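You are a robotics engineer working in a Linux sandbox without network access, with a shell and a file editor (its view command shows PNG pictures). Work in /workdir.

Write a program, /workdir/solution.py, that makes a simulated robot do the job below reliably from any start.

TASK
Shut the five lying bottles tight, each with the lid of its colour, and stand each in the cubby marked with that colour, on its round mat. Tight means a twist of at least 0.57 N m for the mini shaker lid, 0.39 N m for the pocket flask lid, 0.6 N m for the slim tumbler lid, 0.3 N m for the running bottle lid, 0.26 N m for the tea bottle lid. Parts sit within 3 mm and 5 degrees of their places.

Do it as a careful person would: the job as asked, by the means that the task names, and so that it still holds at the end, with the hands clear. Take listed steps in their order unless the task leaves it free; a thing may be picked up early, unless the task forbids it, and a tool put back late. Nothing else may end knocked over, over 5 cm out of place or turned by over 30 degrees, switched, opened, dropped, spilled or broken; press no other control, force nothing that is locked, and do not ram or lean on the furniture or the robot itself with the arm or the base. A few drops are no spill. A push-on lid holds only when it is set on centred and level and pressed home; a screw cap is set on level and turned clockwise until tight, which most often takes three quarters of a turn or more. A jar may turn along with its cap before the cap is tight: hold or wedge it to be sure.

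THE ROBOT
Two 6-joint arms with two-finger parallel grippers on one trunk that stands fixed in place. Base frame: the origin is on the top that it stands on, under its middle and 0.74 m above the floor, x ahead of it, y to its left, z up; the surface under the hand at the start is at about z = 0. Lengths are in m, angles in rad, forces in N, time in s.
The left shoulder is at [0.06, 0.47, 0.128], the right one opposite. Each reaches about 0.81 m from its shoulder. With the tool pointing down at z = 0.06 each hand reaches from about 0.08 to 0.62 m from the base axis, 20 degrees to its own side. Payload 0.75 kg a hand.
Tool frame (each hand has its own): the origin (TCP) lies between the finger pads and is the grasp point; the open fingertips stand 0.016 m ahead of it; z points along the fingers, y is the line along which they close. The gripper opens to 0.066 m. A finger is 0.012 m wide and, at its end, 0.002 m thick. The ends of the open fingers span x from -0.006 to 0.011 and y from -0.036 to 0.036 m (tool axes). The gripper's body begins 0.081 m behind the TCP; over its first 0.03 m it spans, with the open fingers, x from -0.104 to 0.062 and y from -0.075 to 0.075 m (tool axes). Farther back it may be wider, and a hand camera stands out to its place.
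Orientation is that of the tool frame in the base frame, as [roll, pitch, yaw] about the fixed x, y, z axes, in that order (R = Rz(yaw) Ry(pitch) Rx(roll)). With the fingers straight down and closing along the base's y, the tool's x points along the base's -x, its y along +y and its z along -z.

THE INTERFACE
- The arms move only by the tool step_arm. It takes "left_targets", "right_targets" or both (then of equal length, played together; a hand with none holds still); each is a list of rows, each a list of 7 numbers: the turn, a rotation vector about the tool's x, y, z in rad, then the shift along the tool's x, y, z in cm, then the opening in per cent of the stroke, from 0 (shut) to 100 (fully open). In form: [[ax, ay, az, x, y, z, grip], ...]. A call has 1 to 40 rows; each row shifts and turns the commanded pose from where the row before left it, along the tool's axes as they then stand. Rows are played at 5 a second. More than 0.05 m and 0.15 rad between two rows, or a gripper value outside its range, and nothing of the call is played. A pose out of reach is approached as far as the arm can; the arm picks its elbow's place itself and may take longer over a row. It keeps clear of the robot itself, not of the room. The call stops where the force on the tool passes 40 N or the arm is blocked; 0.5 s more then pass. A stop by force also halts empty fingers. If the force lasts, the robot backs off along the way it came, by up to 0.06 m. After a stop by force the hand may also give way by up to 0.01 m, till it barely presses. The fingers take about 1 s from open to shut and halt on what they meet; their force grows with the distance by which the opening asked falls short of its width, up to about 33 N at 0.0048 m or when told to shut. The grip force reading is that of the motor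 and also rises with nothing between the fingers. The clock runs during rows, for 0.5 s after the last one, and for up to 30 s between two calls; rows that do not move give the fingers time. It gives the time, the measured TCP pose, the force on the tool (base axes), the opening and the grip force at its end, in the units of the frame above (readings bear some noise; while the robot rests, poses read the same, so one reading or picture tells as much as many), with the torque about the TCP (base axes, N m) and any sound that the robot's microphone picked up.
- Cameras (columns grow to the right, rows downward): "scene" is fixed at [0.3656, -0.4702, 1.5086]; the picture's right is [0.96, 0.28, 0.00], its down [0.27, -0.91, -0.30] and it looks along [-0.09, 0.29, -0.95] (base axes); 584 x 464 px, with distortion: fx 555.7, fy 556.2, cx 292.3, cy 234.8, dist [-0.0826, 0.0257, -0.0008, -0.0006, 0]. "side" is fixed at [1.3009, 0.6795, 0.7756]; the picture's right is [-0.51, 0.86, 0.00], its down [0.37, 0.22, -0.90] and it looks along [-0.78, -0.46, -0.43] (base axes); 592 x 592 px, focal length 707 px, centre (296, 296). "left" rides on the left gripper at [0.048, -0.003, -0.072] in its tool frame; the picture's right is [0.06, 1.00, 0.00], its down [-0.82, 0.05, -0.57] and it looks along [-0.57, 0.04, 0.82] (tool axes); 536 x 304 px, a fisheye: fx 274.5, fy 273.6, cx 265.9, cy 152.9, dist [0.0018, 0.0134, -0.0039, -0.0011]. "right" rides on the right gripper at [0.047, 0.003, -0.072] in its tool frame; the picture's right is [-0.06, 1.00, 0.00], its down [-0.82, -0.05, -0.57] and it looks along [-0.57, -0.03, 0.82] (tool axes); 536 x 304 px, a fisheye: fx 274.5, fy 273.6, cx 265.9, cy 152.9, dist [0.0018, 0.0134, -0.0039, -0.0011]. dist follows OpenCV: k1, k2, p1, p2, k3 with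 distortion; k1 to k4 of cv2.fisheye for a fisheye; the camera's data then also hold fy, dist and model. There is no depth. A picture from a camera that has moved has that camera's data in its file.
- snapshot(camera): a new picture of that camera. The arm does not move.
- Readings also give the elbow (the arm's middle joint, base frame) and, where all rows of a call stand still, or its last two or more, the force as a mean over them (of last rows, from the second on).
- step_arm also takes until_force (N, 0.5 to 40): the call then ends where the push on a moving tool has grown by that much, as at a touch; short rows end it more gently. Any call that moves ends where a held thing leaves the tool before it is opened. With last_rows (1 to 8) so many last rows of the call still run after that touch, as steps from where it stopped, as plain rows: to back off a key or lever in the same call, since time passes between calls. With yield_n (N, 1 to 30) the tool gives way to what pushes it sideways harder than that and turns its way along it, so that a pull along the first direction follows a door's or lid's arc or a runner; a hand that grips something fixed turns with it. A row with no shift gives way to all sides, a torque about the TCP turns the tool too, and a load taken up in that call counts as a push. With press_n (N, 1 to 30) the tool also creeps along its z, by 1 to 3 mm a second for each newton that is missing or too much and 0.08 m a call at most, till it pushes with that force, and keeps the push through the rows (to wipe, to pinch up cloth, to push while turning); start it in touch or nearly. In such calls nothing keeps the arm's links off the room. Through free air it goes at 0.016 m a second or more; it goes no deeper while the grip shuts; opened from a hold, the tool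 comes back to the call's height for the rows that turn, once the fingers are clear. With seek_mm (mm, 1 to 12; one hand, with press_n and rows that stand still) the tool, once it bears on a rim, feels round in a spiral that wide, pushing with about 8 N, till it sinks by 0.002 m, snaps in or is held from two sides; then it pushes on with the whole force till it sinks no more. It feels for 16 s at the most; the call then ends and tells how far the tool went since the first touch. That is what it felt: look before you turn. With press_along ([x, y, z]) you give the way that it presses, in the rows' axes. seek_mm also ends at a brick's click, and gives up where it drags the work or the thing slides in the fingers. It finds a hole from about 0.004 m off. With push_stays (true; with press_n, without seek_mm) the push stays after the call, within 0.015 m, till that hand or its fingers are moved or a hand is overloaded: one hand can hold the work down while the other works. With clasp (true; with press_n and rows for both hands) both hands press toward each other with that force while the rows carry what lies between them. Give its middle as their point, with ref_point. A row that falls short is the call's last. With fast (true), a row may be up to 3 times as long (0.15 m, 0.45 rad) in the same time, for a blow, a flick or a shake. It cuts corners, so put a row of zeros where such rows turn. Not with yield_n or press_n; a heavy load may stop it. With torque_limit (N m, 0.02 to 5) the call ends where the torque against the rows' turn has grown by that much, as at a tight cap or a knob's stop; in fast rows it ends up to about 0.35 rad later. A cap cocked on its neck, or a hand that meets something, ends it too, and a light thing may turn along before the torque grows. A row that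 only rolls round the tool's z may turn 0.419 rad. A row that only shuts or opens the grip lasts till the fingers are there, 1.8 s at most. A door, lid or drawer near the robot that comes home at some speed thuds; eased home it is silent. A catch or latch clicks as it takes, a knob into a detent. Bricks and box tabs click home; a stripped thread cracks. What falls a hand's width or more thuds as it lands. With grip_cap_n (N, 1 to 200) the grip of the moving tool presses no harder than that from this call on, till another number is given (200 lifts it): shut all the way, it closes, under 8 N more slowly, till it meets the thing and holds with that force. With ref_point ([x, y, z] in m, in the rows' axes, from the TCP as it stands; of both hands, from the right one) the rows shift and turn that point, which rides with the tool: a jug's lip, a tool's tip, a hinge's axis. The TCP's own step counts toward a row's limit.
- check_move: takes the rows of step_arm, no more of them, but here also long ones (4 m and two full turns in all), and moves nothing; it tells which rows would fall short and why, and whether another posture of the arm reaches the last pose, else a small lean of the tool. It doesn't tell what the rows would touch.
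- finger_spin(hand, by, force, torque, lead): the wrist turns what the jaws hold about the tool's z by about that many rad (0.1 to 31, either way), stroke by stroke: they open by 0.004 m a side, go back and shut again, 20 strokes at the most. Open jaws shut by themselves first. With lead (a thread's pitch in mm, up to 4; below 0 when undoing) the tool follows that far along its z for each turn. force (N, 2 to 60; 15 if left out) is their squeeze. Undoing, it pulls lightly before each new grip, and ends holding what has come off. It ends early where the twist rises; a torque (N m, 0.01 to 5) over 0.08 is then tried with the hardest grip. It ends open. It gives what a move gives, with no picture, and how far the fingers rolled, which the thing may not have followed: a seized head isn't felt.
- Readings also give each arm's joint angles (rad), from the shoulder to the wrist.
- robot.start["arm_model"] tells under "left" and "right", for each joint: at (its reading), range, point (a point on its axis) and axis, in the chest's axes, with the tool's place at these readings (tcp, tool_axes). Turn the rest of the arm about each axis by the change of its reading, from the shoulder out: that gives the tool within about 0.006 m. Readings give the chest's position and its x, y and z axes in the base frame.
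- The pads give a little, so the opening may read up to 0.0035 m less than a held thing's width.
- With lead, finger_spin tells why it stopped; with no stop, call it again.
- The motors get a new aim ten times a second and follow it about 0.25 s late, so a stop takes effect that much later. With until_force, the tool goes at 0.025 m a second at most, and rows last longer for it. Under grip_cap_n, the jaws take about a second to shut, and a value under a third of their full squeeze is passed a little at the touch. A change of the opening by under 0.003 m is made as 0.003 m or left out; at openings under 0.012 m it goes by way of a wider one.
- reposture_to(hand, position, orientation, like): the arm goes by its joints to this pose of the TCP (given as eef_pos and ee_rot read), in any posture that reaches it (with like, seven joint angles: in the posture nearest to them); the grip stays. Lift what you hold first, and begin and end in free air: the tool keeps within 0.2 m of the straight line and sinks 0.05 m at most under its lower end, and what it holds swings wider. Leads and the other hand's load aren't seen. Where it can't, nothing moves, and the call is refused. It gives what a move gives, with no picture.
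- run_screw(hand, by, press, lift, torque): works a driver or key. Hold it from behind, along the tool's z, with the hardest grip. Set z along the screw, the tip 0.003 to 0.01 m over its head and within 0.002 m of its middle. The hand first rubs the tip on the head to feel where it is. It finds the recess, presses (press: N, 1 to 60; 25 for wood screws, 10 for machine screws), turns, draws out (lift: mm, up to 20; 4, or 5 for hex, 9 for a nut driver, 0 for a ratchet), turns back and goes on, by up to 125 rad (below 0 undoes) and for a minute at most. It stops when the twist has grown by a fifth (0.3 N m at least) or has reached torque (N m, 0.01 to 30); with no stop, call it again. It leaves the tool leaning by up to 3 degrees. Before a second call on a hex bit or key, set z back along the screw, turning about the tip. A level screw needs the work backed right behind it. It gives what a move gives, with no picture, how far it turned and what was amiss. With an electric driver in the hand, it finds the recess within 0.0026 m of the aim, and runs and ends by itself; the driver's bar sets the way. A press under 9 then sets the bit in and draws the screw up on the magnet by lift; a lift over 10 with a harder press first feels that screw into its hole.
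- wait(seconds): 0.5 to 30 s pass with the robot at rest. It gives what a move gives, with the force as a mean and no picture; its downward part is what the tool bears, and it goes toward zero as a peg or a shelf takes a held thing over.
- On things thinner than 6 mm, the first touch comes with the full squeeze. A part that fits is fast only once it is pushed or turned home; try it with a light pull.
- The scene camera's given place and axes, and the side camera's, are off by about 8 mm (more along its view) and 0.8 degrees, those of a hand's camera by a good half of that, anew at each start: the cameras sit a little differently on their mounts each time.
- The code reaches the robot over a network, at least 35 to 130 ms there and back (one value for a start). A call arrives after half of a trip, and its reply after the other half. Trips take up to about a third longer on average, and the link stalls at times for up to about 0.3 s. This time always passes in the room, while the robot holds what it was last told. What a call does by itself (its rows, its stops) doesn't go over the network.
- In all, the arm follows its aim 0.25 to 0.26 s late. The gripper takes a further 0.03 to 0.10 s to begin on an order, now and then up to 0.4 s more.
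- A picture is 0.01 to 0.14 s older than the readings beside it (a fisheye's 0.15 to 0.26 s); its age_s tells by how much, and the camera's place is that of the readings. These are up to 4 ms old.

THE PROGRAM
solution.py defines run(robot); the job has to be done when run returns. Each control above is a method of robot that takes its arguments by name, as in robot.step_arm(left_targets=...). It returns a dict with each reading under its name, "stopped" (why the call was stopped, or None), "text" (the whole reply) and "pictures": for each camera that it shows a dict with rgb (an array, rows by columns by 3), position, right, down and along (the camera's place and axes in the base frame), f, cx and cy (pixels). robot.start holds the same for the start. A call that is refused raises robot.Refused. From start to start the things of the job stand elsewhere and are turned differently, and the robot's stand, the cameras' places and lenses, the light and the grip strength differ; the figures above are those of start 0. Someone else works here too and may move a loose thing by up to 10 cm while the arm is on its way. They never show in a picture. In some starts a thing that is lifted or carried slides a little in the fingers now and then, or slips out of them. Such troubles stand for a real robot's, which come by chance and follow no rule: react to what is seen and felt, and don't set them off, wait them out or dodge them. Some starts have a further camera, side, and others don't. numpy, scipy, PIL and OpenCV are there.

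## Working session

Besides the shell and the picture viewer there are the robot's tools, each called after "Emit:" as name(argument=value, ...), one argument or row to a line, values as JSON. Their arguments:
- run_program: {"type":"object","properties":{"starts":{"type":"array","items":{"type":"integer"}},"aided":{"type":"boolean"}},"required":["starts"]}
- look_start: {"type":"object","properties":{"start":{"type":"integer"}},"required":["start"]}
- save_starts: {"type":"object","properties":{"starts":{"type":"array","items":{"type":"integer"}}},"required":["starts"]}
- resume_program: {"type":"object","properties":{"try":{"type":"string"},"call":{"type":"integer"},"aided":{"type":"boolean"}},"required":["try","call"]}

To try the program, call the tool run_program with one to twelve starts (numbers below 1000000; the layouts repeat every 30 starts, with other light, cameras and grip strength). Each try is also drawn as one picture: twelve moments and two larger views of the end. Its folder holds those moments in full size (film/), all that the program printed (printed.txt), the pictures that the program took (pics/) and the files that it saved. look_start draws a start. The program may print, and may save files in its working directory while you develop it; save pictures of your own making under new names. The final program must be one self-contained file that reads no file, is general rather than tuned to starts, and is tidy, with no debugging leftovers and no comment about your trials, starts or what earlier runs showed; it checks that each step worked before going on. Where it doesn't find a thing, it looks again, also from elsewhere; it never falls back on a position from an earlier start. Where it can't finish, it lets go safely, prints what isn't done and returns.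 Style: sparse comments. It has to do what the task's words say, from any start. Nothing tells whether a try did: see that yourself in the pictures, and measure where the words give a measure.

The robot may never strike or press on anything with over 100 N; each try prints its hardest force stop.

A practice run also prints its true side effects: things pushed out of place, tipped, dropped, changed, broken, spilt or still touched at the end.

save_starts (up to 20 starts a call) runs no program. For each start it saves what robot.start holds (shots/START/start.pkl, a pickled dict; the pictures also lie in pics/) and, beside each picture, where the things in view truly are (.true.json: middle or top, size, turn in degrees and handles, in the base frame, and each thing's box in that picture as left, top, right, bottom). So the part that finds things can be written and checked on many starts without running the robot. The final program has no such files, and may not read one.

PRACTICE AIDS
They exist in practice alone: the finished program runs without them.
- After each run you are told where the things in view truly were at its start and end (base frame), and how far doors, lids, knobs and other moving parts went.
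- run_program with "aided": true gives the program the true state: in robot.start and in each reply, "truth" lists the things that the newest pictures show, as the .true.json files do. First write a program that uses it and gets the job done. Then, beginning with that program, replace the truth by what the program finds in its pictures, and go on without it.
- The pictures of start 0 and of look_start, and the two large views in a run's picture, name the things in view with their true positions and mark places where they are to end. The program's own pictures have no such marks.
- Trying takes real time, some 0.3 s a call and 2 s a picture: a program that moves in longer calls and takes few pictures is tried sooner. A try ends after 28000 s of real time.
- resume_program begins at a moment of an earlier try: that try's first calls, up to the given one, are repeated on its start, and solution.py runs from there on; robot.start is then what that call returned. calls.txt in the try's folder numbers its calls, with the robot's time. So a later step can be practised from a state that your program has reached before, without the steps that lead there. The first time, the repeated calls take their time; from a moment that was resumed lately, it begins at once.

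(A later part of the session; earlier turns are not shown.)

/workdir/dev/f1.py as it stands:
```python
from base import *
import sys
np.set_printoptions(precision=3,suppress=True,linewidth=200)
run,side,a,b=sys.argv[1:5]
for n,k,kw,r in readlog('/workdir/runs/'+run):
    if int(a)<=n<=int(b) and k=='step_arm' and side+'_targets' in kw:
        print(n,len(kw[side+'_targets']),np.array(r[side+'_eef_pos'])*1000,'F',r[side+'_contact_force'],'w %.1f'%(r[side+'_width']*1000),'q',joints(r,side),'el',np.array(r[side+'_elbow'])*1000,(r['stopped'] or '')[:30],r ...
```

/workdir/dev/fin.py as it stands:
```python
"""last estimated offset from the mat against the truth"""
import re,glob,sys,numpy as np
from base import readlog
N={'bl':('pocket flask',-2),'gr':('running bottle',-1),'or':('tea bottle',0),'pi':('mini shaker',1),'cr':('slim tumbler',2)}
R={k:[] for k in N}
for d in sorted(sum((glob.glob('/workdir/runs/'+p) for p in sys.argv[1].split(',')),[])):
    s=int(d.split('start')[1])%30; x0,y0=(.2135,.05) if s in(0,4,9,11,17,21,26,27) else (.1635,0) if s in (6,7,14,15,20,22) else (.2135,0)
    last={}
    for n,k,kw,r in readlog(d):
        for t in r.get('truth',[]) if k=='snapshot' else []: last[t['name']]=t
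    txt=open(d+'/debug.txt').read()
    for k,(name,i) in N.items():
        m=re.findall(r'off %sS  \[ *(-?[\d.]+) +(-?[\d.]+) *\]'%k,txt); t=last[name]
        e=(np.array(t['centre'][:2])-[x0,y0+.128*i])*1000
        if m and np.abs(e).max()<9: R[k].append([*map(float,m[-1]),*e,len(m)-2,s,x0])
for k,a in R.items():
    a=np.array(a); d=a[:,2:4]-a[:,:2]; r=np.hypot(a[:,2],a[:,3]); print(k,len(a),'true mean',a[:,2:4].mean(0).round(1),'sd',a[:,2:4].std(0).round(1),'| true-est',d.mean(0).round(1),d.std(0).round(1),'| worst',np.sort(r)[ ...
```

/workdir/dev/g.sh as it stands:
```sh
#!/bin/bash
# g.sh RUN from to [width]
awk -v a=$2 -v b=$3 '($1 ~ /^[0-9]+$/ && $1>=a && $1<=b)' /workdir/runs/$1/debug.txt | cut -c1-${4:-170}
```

Emit:
run_program(
  starts=[60002,60011,60012,60013,60014,60016,60018,60019,60023,60025,60028,60029],
  aided=true,
)

```text
start 60002: the program ran to its end; ended at 1689 s after 946 calls; force stops 2, the hardest at 47 N; side effects: none; picture: runs/034_start60002/film.png
truly, at the start (base frame, m): mini shaker middle [0.336, -0.409, 0.028], turned 77.0 degrees; pocket flask middle [0.43, 0.309, 0.024], turned 84.0 degrees; slim tumbler middle [0.353, -0.227, 0.027], turned 84.0 degrees; running bottle middle [0.379, 0.4, 0.027], turned 95.0 degrees; tea bottle middle [0.371, -0.306, 0.026], turned 88.0 degrees; mini shaker lid middle [0.469, 0.028, 0.015], turned 80.0 degrees; pocket flask lid middle [0.375, -0.095, 0.016], turned 86.0 degrees; slim tumbler lid middle [0.38, 0.104, 0.014], turned 81.0 degrees; running bottle lid middle [0.451, -0.042, 0.018], turned 92.0 degrees; tea bottle lid middle [0.429, 0.211, 0.014], turned 89.0 degrees
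truly, at the end (base frame, m): mini shaker middle [0.215, 0.128, 0.085], turned 154.0 degrees; pocket flask middle [0.214, -0.257, 0.091], turned 27.0 degrees; slim tumbler middle [0.214, 0.256, 0.08], turned 113.0 degrees; running bottle middle [0.212, -0.127, 0.091], turned 29.0 degrees; tea bottle middle [0.212, 0.004, 0.087], turned -94.0 degrees; mini shaker lid middle [0.215, 0.128, 0.156], turned 175.0 degrees; pocket flask lid middle [0.214, -0.257, 0.17], turned -47.0 degrees; slim tumbler lid middle [0.214, 0.256, 0.145], turned 101.0 degrees; running bottle lid middle [0.212, -0.127, 0.172], turned 72.0 degrees; tea bottle lid middle [0.212, 0.004, 0.16], turned -52.0 degrees
168 Setback: the right arm was stopped: stopped in row 2 (right hand): the force on the tool passed its limit at 40 N (the readings are from after the stop); the c
235 Setback: the left arm was stopped: stopped in row 4 (left hand): the force on the tool passed its limit at 47 N (the readings are from after the stop); the com
853 Setback: the left hand is held back on the way to the cubby
883 Setback: the left hand is held back on the way to the cubby
912 Setback: the left hand is held back on the way to the cubby
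941 Setback: the left hand is held back on the way to the cubby
946 Not done: the tea bottle is not on its mat.
end 946 1689.0 real 3122

start 60011: the program ran to its end; ended at 1298 s after 741 calls; force stops 0; side effects: none; picture: runs/034_start60011/film.png
truly, at the start (base frame, m): mini shaker middle [0.266, -0.346, 0.028], turned 82.0 degrees; pocket flask middle [0.412, 0.339, 0.024], turned 92.0 degrees; slim tumbler middle [0.438, -0.147, 0.027], turned 88.0 degrees; running bottle middle [0.349, 0.464, 0.027], turned 93.0 degrees; tea bottle middle [0.368, -0.253, 0.026], turned 85.0 degrees; mini shaker lid middle [0.366, 0.1, 0.015], turned 85.0 degrees; pocket flask lid middle [0.417, -0.069, 0.016], turned 94.0 degrees; slim tumbler lid middle [0.442, 0.185, 0.014], turned 85.0 degrees; running bottle lid middle [0.409, 0.02, 0.018], turned 90.0 degrees; tea bottle lid middle [0.456, 0.261, 0.014], turned 86.0 degrees
truly, at the end (base frame, m): mini shaker middle [0.214, 0.179, 0.085], turned 130.0 degrees; pocket flask middle [0.213, -0.207, 0.091], turned 74.0 degrees; slim tumbler middle [0.214, 0.306, 0.08], turned 132.0 degrees; running bottle middle [0.212, -0.078, 0.091], turned 45.0 degrees; tea bottle middle [0.214, 0.05, 0.087], turned 143.0 degrees; mini shaker lid middle [0.214, 0.179, 0.156], turned -26.0 degrees; pocket flask lid middle [0.213, -0.207, 0.17], turned 81.0 degrees; slim tumbler lid middle [0.214, 0.306, 0.145], turned -142.0 degrees; running bottle lid middle [0.212, -0.078, 0.172], turned -119.0 degrees; tea bottle lid middle [0.214, 0.05, 0.16], turned 162.0 degrees
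end 741 1298.1 real 2629

start 60012: the program ran to its end; ended at 1183 s after 666 calls; force stops 0; side effects: none; picture: runs/034_start60012/film.png
truly, at the start (base frame, m): mini shaker middle [0.295, -0.416, 0.028], turned 85.0 degrees; pocket flask middle [0.392, 0.289, 0.024], turned 93.0 degrees; slim tumbler middle [0.403, -0.211, 0.027], turned 87.0 degrees; running bottle middle [0.435, 0.399, 0.027], turned 87.0 degrees; tea bottle middle [0.431, -0.311, 0.026], turned 93.0 degrees; mini shaker lid middle [0.371, 0.036, 0.015], turned 88.0 degrees; pocket flask lid middle [0.404, -0.119, 0.016], turned 95.0 degrees; slim tumbler lid middle [0.415, 0.121, 0.014], turned 84.0 degrees; running bottle lid middle [0.448, -0.049, 0.018], turned 84.0 degrees; tea bottle lid middle [0.445, 0.209, 0.014], turned 94.0 degrees
truly, at the end (base frame, m): mini shaker middle [0.214, 0.128, 0.085], turned 135.0 degrees; pocket flask middle [0.214, -0.255, 0.091], turned 15.0 degrees; slim tumbler middle [0.214, 0.256, 0.08], turned 142.0 degrees; running bottle middle [0.213, -0.129, 0.091], turned 38.0 degrees; tea bottle middle [0.212, 0.0, 0.087], turned 139.0 degrees; mini shaker lid middle [0.214, 0.128, 0.156], turned -134.0 degrees; pocket flask lid middle [0.214, -0.255, 0.17], turned -150.0 degrees; slim tumbler lid middle [0.214, 0.256, 0.145], turned -131.0 degrees; running bottle lid middle [0.213, -0.129, 0.172], turned 57.0 degrees; tea bottle lid middle [0.212, 0.0, 0.16], turned 1.0 degrees
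end 666 1182.6 real 2454

start 60013: the program ran to its end; ended at 1192 s after 668 calls; force stops 0; side effects: none; picture: runs/034_start60013/film.png
truly, at the start (base frame, m): mini shaker middle [0.426, -0.437, 0.028], turned 88.0 degrees; pocket flask middle [0.412, 0.283, 0.024], turned 86.0 degrees; slim tumbler middle [0.412, -0.198, 0.027], turned 94.0 degrees; running bottle middle [0.299, 0.386, 0.027], turned 96.0 degrees; tea bottle middle [0.433, -0.334, 0.026], turned 91.0 degrees; mini shaker lid middle [0.477, 0.018, 0.015], turned 91.0 degrees; pocket flask lid middle [0.375, -0.123, 0.016], turned 88.0 degrees; slim tumbler lid middle [0.382, 0.133, 0.014], turned 91.0 degrees; running bottle lid middle [0.382, -0.054, 0.018], turned 93.0 degrees; tea bottle lid middle [0.468, 0.186, 0.014], turned 92.0 degrees
truly, at the end (base frame, m): mini shaker middle [0.214, 0.128, 0.085], turned 139.0 degrees; pocket flask middle [0.214, -0.257, 0.091], turned 19.0 degrees; slim tumbler middle [0.215, 0.256, 0.08], turned 140.0 degrees; running bottle middle [0.213, -0.129, 0.091], turned 24.0 degrees; tea bottle middle [0.213, -0.002, 0.087], turned -89.0 degrees; mini shaker lid middle [0.214, 0.128, 0.156], turned 61.0 degrees; pocket flask lid middle [0.214, -0.257, 0.17], turned 36.0 degrees; slim tumbler lid middle [0.215, 0.256, 0.145], turned -118.0 degrees; running bottle lid middle [0.213, -0.129, 0.172], turned -129.0 degrees; tea bottle lid middle [0.213, -0.002, 0.16], turned 116.0 degrees
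end 668 1192.0 real 2434

start 60014: the program ran to its end; ended at 1395 s after 780 calls; force stops 0; side effects: none; picture: runs/034_start60014/film.png
truly, at the start (base frame, m): mini shaker middle [0.346, -0.463, 0.028], turned 104.0 degrees; pocket flask middle [0.316, 0.312, 0.024], turned 94.0 degrees; slim tumbler middle [0.367, -0.195, 0.027], turned 85.0 degrees; running bottle middle [0.331, 0.451, 0.027], turned 100.0 degrees; tea bottle middle [0.358, -0.301, 0.026], turned 98.0 degrees; mini shaker lid middle [0.271, -0.012, 0.015], turned 107.0 degrees; pocket flask lid middle [0.329, -0.096, 0.016], turned 96.0 degrees; slim tumbler lid middle [0.392, 0.136, 0.014], turned 82.0 degrees; running bottle lid middle [0.441, 0.016, 0.018], turned 97.0 degrees; tea bottle lid middle [0.324, 0.219, 0.014], turned 99.0 degrees
truly, at the end (base frame, m): mini shaker middle [0.165, 0.129, 0.085], turned 150.0 degrees; pocket flask middle [0.162, -0.257, 0.091], turned 41.0 degrees; slim tumbler middle [0.165, 0.255, 0.08], turned 140.0 degrees; running bottle middle [0.162, -0.129, 0.091], turned 23.0 degrees; tea bottle middle [0.164, 0.0, 0.087], turned -95.0 degrees; mini shaker lid middle [0.165, 0.129, 0.156], turned 162.0 degrees; pocket flask lid middle [0.162, -0.257, 0.17], turned 22.0 degrees; slim tumbler lid middle [0.165, 0.255, 0.145], turned -173.0 degrees; running bottle lid middle [0.162, -0.129, 0.172], turned 113.0 degrees; tea bottle lid middle [0.164, 0.0, 0.16], turned 23.0 degrees
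end 780 1394.6 real 2783

start 60016: the program ran to its end; ended at 1219 s after 706 calls; force stops 0; side effects: none; picture: runs/034_start60016/film.png
truly, at the start (base frame, m): mini shaker middle [0.357, -0.439, 0.028], turned 94.0 degrees; pocket flask middle [0.401, 0.297, 0.024], turned 89.0 degrees; slim tumbler middle [0.443, -0.197, 0.027], turned 94.0 degrees; running bottle middle [0.401, 0.407, 0.027], turned 89.0 degrees; tea bottle middle [0.414, -0.29, 0.026], turned 89.0 degrees; mini shaker lid middle [0.359, 0.018, 0.015], turned 97.0 degrees; pocket flask lid middle [0.386, -0.111, 0.016], turned 91.0 degrees; slim tumbler lid middle [0.412, 0.134, 0.014], turned 91.0 degrees; running bottle lid middle [0.431, -0.04, 0.018], turned 86.0 degrees; tea bottle lid middle [0.468, 0.227, 0.014], turned 90.0 degrees
truly, at the end (base frame, m): mini shaker middle [0.215, 0.128, 0.085], turned 120.0 degrees; pocket flask middle [0.214, -0.256, 0.091], turned 21.0 degrees; slim tumbler middle [0.214, 0.256, 0.08], turned 132.0 degrees; running bottle middle [0.213, -0.128, 0.091], turned 28.0 degrees; tea bottle middle [0.215, 0.0, 0.087], turned -105.0 degrees; mini shaker lid middle [0.215, 0.128, 0.156], turned -128.0 degrees; pocket flask lid middle [0.214, -0.256, 0.17], turned -148.0 degrees; slim tumbler lid middle [0.214, 0.256, 0.145], turned -148.0 degrees; running bottle lid middle [0.213, -0.128, 0.172], turned -51.0 degrees; tea bottle lid middle [0.215, 0.0, 0.16], turned -23.0 degrees
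end 706 1219.0 real 2510

start 60018: the program ran to its end; ended at 1629 s after 927 calls; force stops 1, the hardest at 40 N; side effects: none; picture: runs/034_start60018/film.png
truly, at the start (base frame, m): mini shaker middle [0.304, -0.423, 0.028], turned 79.0 degrees; pocket flask middle [0.424, 0.278, 0.024], turned 91.0 degrees; slim tumbler middle [0.444, -0.208, 0.027], turned 95.0 degrees; running bottle middle [0.317, 0.436, 0.027], turned 86.0 degrees; tea bottle middle [0.433, -0.32, 0.026], turned 97.0 degrees; mini shaker lid middle [0.422, 0.019, 0.015], turned 82.0 degrees; pocket flask lid middle [0.419, -0.13, 0.016], turned 93.0 degrees; slim tumbler lid middle [0.409, 0.122, 0.014], turned 92.0 degrees; running bottle lid middle [0.318, -0.012, 0.018], turned 83.0 degrees; tea bottle lid middle [0.406, 0.2, 0.014], turned 98.0 degrees
truly, at the end (base frame, m): mini shaker middle [0.214, 0.128, 0.085], turned 146.0 degrees; pocket flask middle [0.214, -0.257, 0.091], turned 19.0 degrees; slim tumbler middle [0.214, 0.256, 0.08], turned 141.0 degrees; running bottle middle [0.213, -0.128, 0.091], turned 38.0 degrees; tea bottle middle [0.214, -0.001, 0.087], turned 128.0 degrees; mini shaker lid middle [0.214, 0.128, 0.156], turned 89.0 degrees; pocket flask lid middle [0.214, -0.257, 0.17], turned 32.0 degrees; slim tumbler lid middle [0.214, 0.256, 0.145], turned 171.0 degrees; running bottle lid middle [0.213, -0.128, 0.172], turned 0.0 degrees; tea bottle lid middle [0.214, -0.001, 0.16], turned -87.0 degrees
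457 Setback: the left arm was stopped: stopped in row 2 (left hand): the force on the tool passed its limit at 40 N (the readings are from after the stop); the com
end 927 1628.9 real 3210

start 60019: the program ran to its end; ended at 1244 s after 677 calls; force stops 0; side effects: none; picture: runs/034_start60019/film.png
truly, at the start (base frame, m): mini shaker middle [0.319, -0.412, 0.028], turned 78.0 degrees; pocket flask middle [0.414, 0.313, 0.024], turned 82.0 degrees; slim tumbler middle [0.433, -0.204, 0.027], turned 93.0 degrees; running bottle middle [0.389, 0.402, 0.027], turned 93.0 degrees; tea bottle middle [0.37, -0.295, 0.026], turned 87.0 degrees; mini shaker lid middle [0.446, 0.028, 0.015], turned 81.0 degrees; pocket flask lid middle [0.347, -0.09, 0.016], turned 84.0 degrees; slim tumbler lid middle [0.411, 0.128, 0.014], turned 90.0 degrees; running bottle lid middle [0.447, -0.043, 0.018], turned 90.0 degrees; tea bottle lid middle [0.434, 0.221, 0.014], turned 88.0 degrees
truly, at the end (base frame, m): mini shaker middle [0.214, 0.129, 0.085], turned 135.0 degrees; pocket flask middle [0.214, -0.256, 0.091], turned -3.0 degrees; slim tumbler middle [0.215, 0.256, 0.08], turned 132.0 degrees; running bottle middle [0.214, -0.127, 0.091], turned 28.0 degrees; tea bottle middle [0.213, 0.0, 0.087], turned -95.0 degrees; mini shaker lid middle [0.214, 0.129, 0.156], turned -105.0 degrees; pocket flask lid middle [0.214, -0.256, 0.17], turned -80.0 degrees; slim tumbler lid middle [0.215, 0.256, 0.145], turned -157.0 degrees; running bottle lid middle [0.214, -0.127, 0.172], turned 32.0 degrees; tea bottle lid middle [0.213, 0.0, 0.16], turned -118.0 degrees
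end 677 1243.6 real 2542

start 60023: the program ran to its end; ended at 1574 s after 874 calls; force stops 0; side effects: none; picture: runs/034_start60023/film.png
truly, at the start (base frame, m): mini shaker middle [0.358, -0.427, 0.028], turned 84.0 degrees; pocket flask middle [0.358, 0.315, 0.024], turned 91.0 degrees; slim tumbler middle [0.393, -0.182, 0.027], turned 101.0 degrees; running bottle middle [0.363, 0.425, 0.027], turned 82.0 degrees; tea bottle middle [0.398, -0.272, 0.026], turned 90.0 degrees; mini shaker lid middle [0.439, 0.023, 0.015], turned 87.0 degrees; pocket flask lid middle [0.353, -0.093, 0.016], turned 93.0 degrees; slim tumbler lid middle [0.327, 0.144, 0.014], turned 98.0 degrees; running bottle lid middle [0.339, -0.023, 0.018], turned 79.0 degrees; tea bottle lid middle [0.441, 0.247, 0.014], turned 91.0 degrees
truly, at the end (base frame, m): mini shaker middle [0.214, 0.129, 0.085], turned 143.0 degrees; pocket flask middle [0.214, -0.256, 0.091], turned 27.0 degrees; slim tumbler middle [0.215, 0.255, 0.08], turned 158.0 degrees; running bottle middle [0.213, -0.128, 0.091], turned 12.0 degrees; tea bottle middle [0.213, 0.0, 0.087], turned 110.0 degrees; mini shaker lid middle [0.214, 0.129, 0.156], turned -137.0 degrees; pocket flask lid middle [0.214, -0.256, 0.17], turned -41.0 degrees; slim tumbler lid middle [0.215, 0.255, 0.145], turned -92.0 degrees; running bottle lid middle [0.213, -0.128, 0.172], turned -69.0 degrees; tea bottle lid middle [0.213, 0.0, 0.16], turned 107.0 degrees
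395 Setback: the left arm was stopped: stopped in row 5 (left hand): the arm was blocked (upper arm on something outside); the commanded pose is now the measured o
444 Setback: the tea bottle has slipped in the fingers
788 Setback: the left arm was stopped: stopped in row 3 (left hand): the arm was blocked (upper arm on something outside); the commanded pose is now the measured o
end 874 1574.2 real 3053

start 60025: the program ran to its end; ended at 1255 s after 721 calls; force stops 0; side effects: none; picture: runs/034_start60025/film.png
truly, at the start (base frame, m): mini shaker middle [0.375, -0.424, 0.028], turned 95.0 degrees; pocket flask middle [0.426, 0.295, 0.024], turned 86.0 degrees; slim tumbler middle [0.397, -0.22, 0.027], turned 94.0 degrees; running bottle middle [0.301, 0.42, 0.027], turned 106.0 degrees; tea bottle middle [0.404, -0.296, 0.026], turned 91.0 degrees; mini shaker lid middle [0.368, 0.033, 0.015], turned 98.0 degrees; pocket flask lid middle [0.389, -0.111, 0.016], turned 88.0 degrees; slim tumbler lid middle [0.367, 0.111, 0.014], turned 91.0 degrees; running bottle lid middle [0.456, 0.0, 0.018], turned 103.0 degrees; tea bottle lid middle [0.438, 0.223, 0.014], turned 92.0 degrees
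truly, at the end (base frame, m): mini shaker middle [0.213, 0.128, 0.085], turned 149.0 degrees; pocket flask middle [0.214, -0.256, 0.091], turned 28.0 degrees; slim tumbler middle [0.214, 0.256, 0.08], turned 92.0 degrees; running bottle middle [0.213, -0.128, 0.091], turned 30.0 degrees; tea bottle middle [0.213, 0.0, 0.087], turned -105.0 degrees; mini shaker lid middle [0.213, 0.128, 0.156], turned -127.0 degrees; pocket flask lid middle [0.214, -0.256, 0.17], turned -58.0 degrees; slim tumbler lid middle [0.214, 0.256, 0.145], turned -155.0 degrees; running bottle lid middle [0.213, -0.128, 0.172], turned 33.0 degrees; tea bottle lid middle [0.213, 0.0, 0.16], turned -96.0 degrees
end 721 1254.9 real 2567

start 60028: the program ran to its end; ended at 1274 s after 695 calls; force stops 0; side effects: none; picture: runs/034_start60028/film.png
truly, at the start (base frame, m): mini shaker middle [0.324, -0.412, 0.028], turned 81.0 degrees; pocket flask middle [0.365, 0.295, 0.024], turned 86.0 degrees; slim tumbler middle [0.408, -0.207, 0.027], turned 84.0 degrees; running bottle middle [0.355, 0.4, 0.027], turned 95.0 degrees; tea bottle middle [0.426, -0.31, 0.026], turned 91.0 degrees; mini shaker lid middle [0.431, 0.032, 0.015], turned 84.0 degrees; pocket flask lid middle [0.326, -0.111, 0.016], turned 88.0 degrees; slim tumbler lid middle [0.438, 0.124, 0.014], turned 81.0 degrees; running bottle lid middle [0.431, -0.042, 0.018], turned 92.0 degrees; tea bottle lid middle [0.46, 0.21, 0.014], turned 92.0 degrees
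truly, at the end (base frame, m): mini shaker middle [0.214, 0.128, 0.085], turned 138.0 degrees; pocket flask middle [0.213, -0.256, 0.091], turned 8.0 degrees; slim tumbler middle [0.215, 0.256, 0.08], turned 139.0 degrees; running bottle middle [0.214, -0.128, 0.091], turned 28.0 degrees; tea bottle middle [0.213, 0.0, 0.087], turned -104.0 degrees; mini shaker lid middle [0.214, 0.128, 0.156], turned -68.0 degrees; pocket flask lid middle [0.213, -0.256, 0.17], turned -77.0 degrees; slim tumbler lid middle [0.215, 0.256, 0.145], turned 171.0 degrees; running bottle lid middle [0.214, -0.128, 0.172], turned -72.0 degrees; tea bottle lid middle [0.213, 0.0, 0.16], turned -82.0 degrees
end 695 1274.3 real 2607

start 60029: the program ran to its end; ended at 1488 s after 834 calls; force stops 0; side effects: none; picture: runs/034_start60029/film.png
truly, at the start (base frame, m): mini shaker middle [0.301, -0.484, 0.028], turned 91.0 degrees; pocket flask middle [0.431, 0.304, 0.024], turned 84.0 degrees; slim tumbler middle [0.352, -0.183, 0.027], turned 94.0 degrees; running bottle middle [0.326, 0.455, 0.027], turned 104.0 degrees; tea bottle middle [0.381, -0.325, 0.026], turned 85.0 degrees; mini shaker lid middle [0.323, -0.027, 0.015], turned 94.0 degrees; pocket flask lid middle [0.377, -0.101, 0.016], turned 86.0 degrees; slim tumbler lid middle [0.323, 0.148, 0.014], turned 91.0 degrees; running bottle lid middle [0.472, 0.031, 0.018], turned 101.0 degrees; tea bottle lid middle [0.465, 0.189, 0.014], turned 86.0 degrees
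truly, at the end (base frame, m): mini shaker middle [0.214, 0.128, 0.085], turned 139.0 degrees; pocket flask middle [0.214, -0.257, 0.091], turned 51.0 degrees; slim tumbler middle [0.215, 0.255, 0.08], turned 96.0 degrees; running bottle middle [0.215, -0.128, 0.091], turned 30.0 degrees; tea bottle middle [0.214, 0.0, 0.087], turned -89.0 degrees; mini shaker lid middle [0.214, 0.128, 0.156], turned -175.0 degrees; pocket flask lid middle [0.214, -0.257, 0.17], turned 31.0 degrees; slim tumbler lid middle [0.215, 0.255, 0.145], turned 162.0 degrees; running bottle lid middle [0.215, -0.128, 0.172], turned -61.0 degrees; tea bottle lid middle [0.214, 0.0, 0.16], turned -82.0 degrees
559 Setback: the right hand is held back
567 Setback: the running bottle is not where it should be
571 Setback: the running bottle is not where it should be
573 Setback: the left arm was stopped: stopped in row 8 (left hand): the force on the tool changed by as much as was asked; the commanded pose now lies on the row'
end 834 1488.1 real 2981
```

```bash
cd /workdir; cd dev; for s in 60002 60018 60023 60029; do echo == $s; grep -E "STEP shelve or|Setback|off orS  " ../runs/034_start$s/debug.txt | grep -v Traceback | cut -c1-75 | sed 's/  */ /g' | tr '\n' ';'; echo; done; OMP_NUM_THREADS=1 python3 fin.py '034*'
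```

```text
== 60002
96 STEP shelve orS r 191.6 ;134 off orS [0. 1.5];166 off orS [-1. -1.1];168 Setback: the right arm was stopped: stopped in row 2 (right hand): the ;188 STEP shelve orS l 340.1 ;194 off orS [-0.6 -2.3];207 off orS [-3.1 -0.8];227 off orS [-1.4 1.2];235 Setback: the left arm was stopped: stopped in row 4 (left hand): the fo;842 STEP shelve orS l 1491.2 ;849 off orS [-1.3 4.7];853 Setback: the left hand is held back on the way to the cubby;873 STEP shelve orS l 1550.6 ;879 off orS [-1.6 4.6];883 Setback: the left hand is held back on the way to the cubby;903 STEP shelve orS l 1605.6 ;909 off orS [-1.5 4.6];912 Setback: the left hand is held back on the way to the cubby;932 STEP shelve orS l 1659.6 ;938 off orS [-1.3 4.6];941 Setback: the left hand is held back on the way to the cubby;
== 60018
401 STEP shelve orS l 716.9 ;446 off orS [-2. 0.5];457 Setback: the left arm was stopped: stopped in row 2 (left hand): the fo;490 STEP shelve orS l 881.1 ;537 off orS [-1.5 -0.5];571 off orS [-0.2 -1. ];573 off orS [ 0.2 -1. ];576 off orS [ 0.3 -0.9];
== 60023
353 STEP shelve orS l 649.4 ;395 Setback: the left arm was stopped: stopped in row 5 (left hand): the ar;425 STEP shelve orS l 785.9 ;444 Setback: the tea bottle has slipped in the fingers;737 STEP shelve orS l 1346.0 ;778 off orS [-2.2 0.9];788 Setback: the left arm was stopped: stopped in row 3 (left hand): the ar;819 STEP shelve orS l 1487.5 ;866 off orS [-1.1 0.3];868 off orS [-1. 0.4];871 off orS [-0.8 0.4];
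== 60029
365 STEP shelve orS r 670.0 ;420 off orS [-1.7 -0.9];442 off orS [0.3 0.9];444 off orS [0.3 0.6];447 off orS [0.6 0.6];559 Setback: the right hand is held back;567 Setback: the running bottle is not where it should be;571 Setback: the running bottle is not where it should be;573 Setback: the left arm was stopped: stopped in row 8 (left hand): the fo;
bl 12 true mean [ 0.2 -0.4] sd [0.6 0.6] | true-est [-0.3  0.1] [0.3 0.3] | worst [1.1 1.1 1.1 1.8] re-entries 1.2
gr 12 true mean [-0.4 -0.1] sd [0.9 0.6] | true-est [-0.7  0.1] [0.6 0.4] | worst [1.5 1.5 1.8 1.8] re-entries 1.7
or 12 true mean [-0.2  0.1] sd [0.8 1.3] | true-est [ 0.1 -0.2] [0.4 0.4] | worst [1.5 1.5 2.1 4.3] re-entries 2.2
pi 12 true mean [0.7 0.3] sd [0.6 0.5] | true-est [0.5 0.2] [0.4 0.3] | worst [1.1 1.5 1.5 1.8] re-entries 1.2
cr 12 true mean [ 1.  -0.3] sd [0.5 0.4] | true-est [0.4 0.1] [0.5 0.3] | worst [1.5 1.8 1.8 1.8] re-entries 1.3
```

```bash
cd /workdir/dev; sh g.sh 034_start60002 140 170 130 | grep -v -E "Traceback|> lower" | cut -c1-110;  OMP_NUM_THREADS=1 python3 f1.py 034_start60002 right 152 170 | cut -c1-150
```

```text
141   glide r [-0.2 -0.8 -7.2 -0.4  0.2 -0. ] q3 0.85
142   glide r [ 3.3 -1.2 -0.7 -0.9 -0.1 -0.4] q3 0.83
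143   glide r [ 3.4 -1.2 -0.6 -0.8 -0.1 -0.5] q3 0.83
144   glide r [ 3.3  0.1  2.1  0.9 -0.1 -0.5] q3 0.84
145   glide r [ 3.1  0.3  2.4  0.9 -0.  -0.6] q3 0.84
145 > seat right
146 look right d0.6 rack:29/0 orS*:102/0(7,-1,1) 
147   glide r [-3.1 -1.   6.5  0.7 -0.2  0.7] q3 0.81
148   glide r [-2.9  1.4  3.  -0.1 -0.2  0.5] q3 0.79
149   glide r [-2.9  1.7  2.3  0.1 -0.2  0.5] q3 0.79
150   glide r [-4.8  0.9 -3.6 -0.   0.3  0.5] q3 0.82
151   glide r [-1.4 -0.2 -1.7 -0.1  0.2  0.1] q3 0.81
152   glide r [-1.   0.8  3.3  0.1  0.1  0. ] q3 0.81
152   off orS held [-1.3  0.3]
153   glide r [ 1.1 -0.2 -3.4  0.2 -0.   0. ] q3 0.80
154   glide r [ 0.6 -0.3  1.3  0.2  0.  -0.2] q3 0.80
155 look right d0.7 rack:29/0 orS*:109/0(6,-0,0) 
156   glide r [-0.7  0.   3.4 -0.1 -0.2 -0. ] q3 0.80
157   glide r [-0.2  0.6  0.1  0.1 -0.2  0. ] q3 0.80
158   glide r [ 0.8  0.6  3.3  0.5 -0.2  0. ] q3 0.81
158   off orS held [1.4 0.7]
159   glide r [ 0.1 -0.6 -4.4 -0.6  0.3 -0. ] q3 0.80
160   glide r [ 0.3 -0.1 -1.  -0.2  0.1 -0. ] q3 0.79
161 look right d0.6 rack:37/0 orS*:109/0(7,-0,-0) 
162   glide r [ 1.   0.5  1.3  0.1 -0.1 -0.2] q3 0.80
163   glide r [ 0.3 -0.1 -0.5 -0.  -0.  -0.3] q3 0.81
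164   glide r [-0.2 -0.5  2.8  0.2  0.  -0.1] q3 0.82
164   off orS held [-0.2 -1.5]
164 > release right
166 look right d0.6 rack:40/0 orS:103/0(7,-0,0) 
166   off orS  [-1.  -1.1]
166 > close_on right orS
167   glide r [ 4.3  2.1 -0.1  0.3  0.1 -0.8] q3 0.86
168   event None stopped in row 2 (right hand): the force on the tool passed its limit at 40 N (the readings a
168 Setback: the right arm was stopped: stopped in row 2 (right hand): the force on the tool passed its limit 
168 > let_go
168 > free_hand left
169   glide l [ 0.  -0.7 -3.3 -0.2  0.4  0.1] q3 1.71
169 > free_hand right
170   glide r [-0.8 -0.7  4.4  0.3 -0.5  0.1] q3 0.76
152 4 [223.1  -8.2 138.2] F [-7.7, -9.8, 2.1] w 51.1 q [0.93  0.885 0.819 0.941 2.018 1.203] el [ 221.1 -254.   272.1]  
153 4 [224.2  -8.6 142.7] F [0.3, 1.2, -6.4] w 51.1 q [0.927 0.883 0.808 0.946 2.026 1.211] el [ 221.9 -254.   272.1]  
154 3 [223.7  -8.7 147.4] F [1.1, 1.4, -5.6] w 51.1 q [0.927 0.874 0.808 0.949 2.028 1.22 ] el [ 221.1 -255.2  275.1]  
156 3 [224.2  -9.  146.5] F [-9.1, -10.5, -1.4] w 51.1 q [0.929 0.878 0.803 0.944 2.03  1.225] el [ 220.9 -255.   274. ]  
157 3 [224.8  -8.4 143.1] F [-2.5, -3.2, 0.8] w 51.1 q [0.929 0.883 0.803 0.941 2.026 1.215] el [ 222. -254.  273.]  
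158 4 [225.7  -8.4 138.3] F [3.0, 5.5, 5.3] w 51.1 q [0.925 0.888 0.812 0.939 2.019 1.197] el [ 222.9 -254.1  271. ]  
159 4 [225.8  -9.1 141.8] F [2.9, 4.5, -5.6] w 51.1 q [0.925 0.888 0.799 0.944 2.032 1.218] el [ 222.9 -254.1  271. ]  
160 3 [225.9  -8.7 145.2] F [0.9, 1.7, -6.8] w 51.1 q [0.925 0.885 0.794 0.948 2.033 1.22 ] el [ 222.  -254.   272.2]  
162 3 [225.8  -8.8 144.6] F [13.5, 16.7, -2.3] w 51.1 q [0.925 0.881 0.801 0.944 2.028 1.22 ] el [ 222.1 -254.9  273.1]  
163 3 [225.2  -9.2 142.9] F [5.1, 6.0, -3.6] w 51.1 q [0.925 0.878 0.815 0.941 2.023 1.215] el [ 222. -255.  274.]  
164 4 [224.6  -9.8 138. ] F [1.5, 1.6, 4.2] w 51.1 q [0.925 0.881 0.827 0.937 2.016 1.197] el [ 222.1 -255.   273. ]  
165 2 [225.8  -6.9 138.4] F [0.2, 4.0, -2.2] w 56.2 q [0.925 0.881 0.822 0.942 2.005 1.199] el [ 222.1 -255.   273. ]  
167 3 [227.3  -6.8 138.1] F [22.3, 31.0, 0.1] w 55.1 q [0.918 0.86  0.857 0.937 1.974 1.196] el [ 222. -258.  278.]  
168 3 [228.5  -5.4 138.2] F [-2.0, 1.0, -2.6] w 56.4 q [0.916 0.855 0.866 0.939 1.958 1.199] el [ 222. -259.  280.] stopped in row 2 (right hand): 
170 5 [244.2 -10.1 152.2] F [-11.9, -14.6, -1.4] w 57.6 q [0.892 0.885 0.759 0.949 2.028 1.239] el [ 230.  -260.   272.1]  
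```

```bash
cd /workdir; wc -l src/*; cat solution.py | head -20
```

```text
  171 src/10_geometry.py
  361 src/20_vision.py
  213 src/30_world.py
  285 src/40_motion.py
  337 src/50_scene.py
  184 src/55_plans.py
  538 src/60_task.py
 2089 total
import sys; sys.path.insert(0,'/workdir/dev')
from wrap import *
def run(robot): full(robot,4)
```

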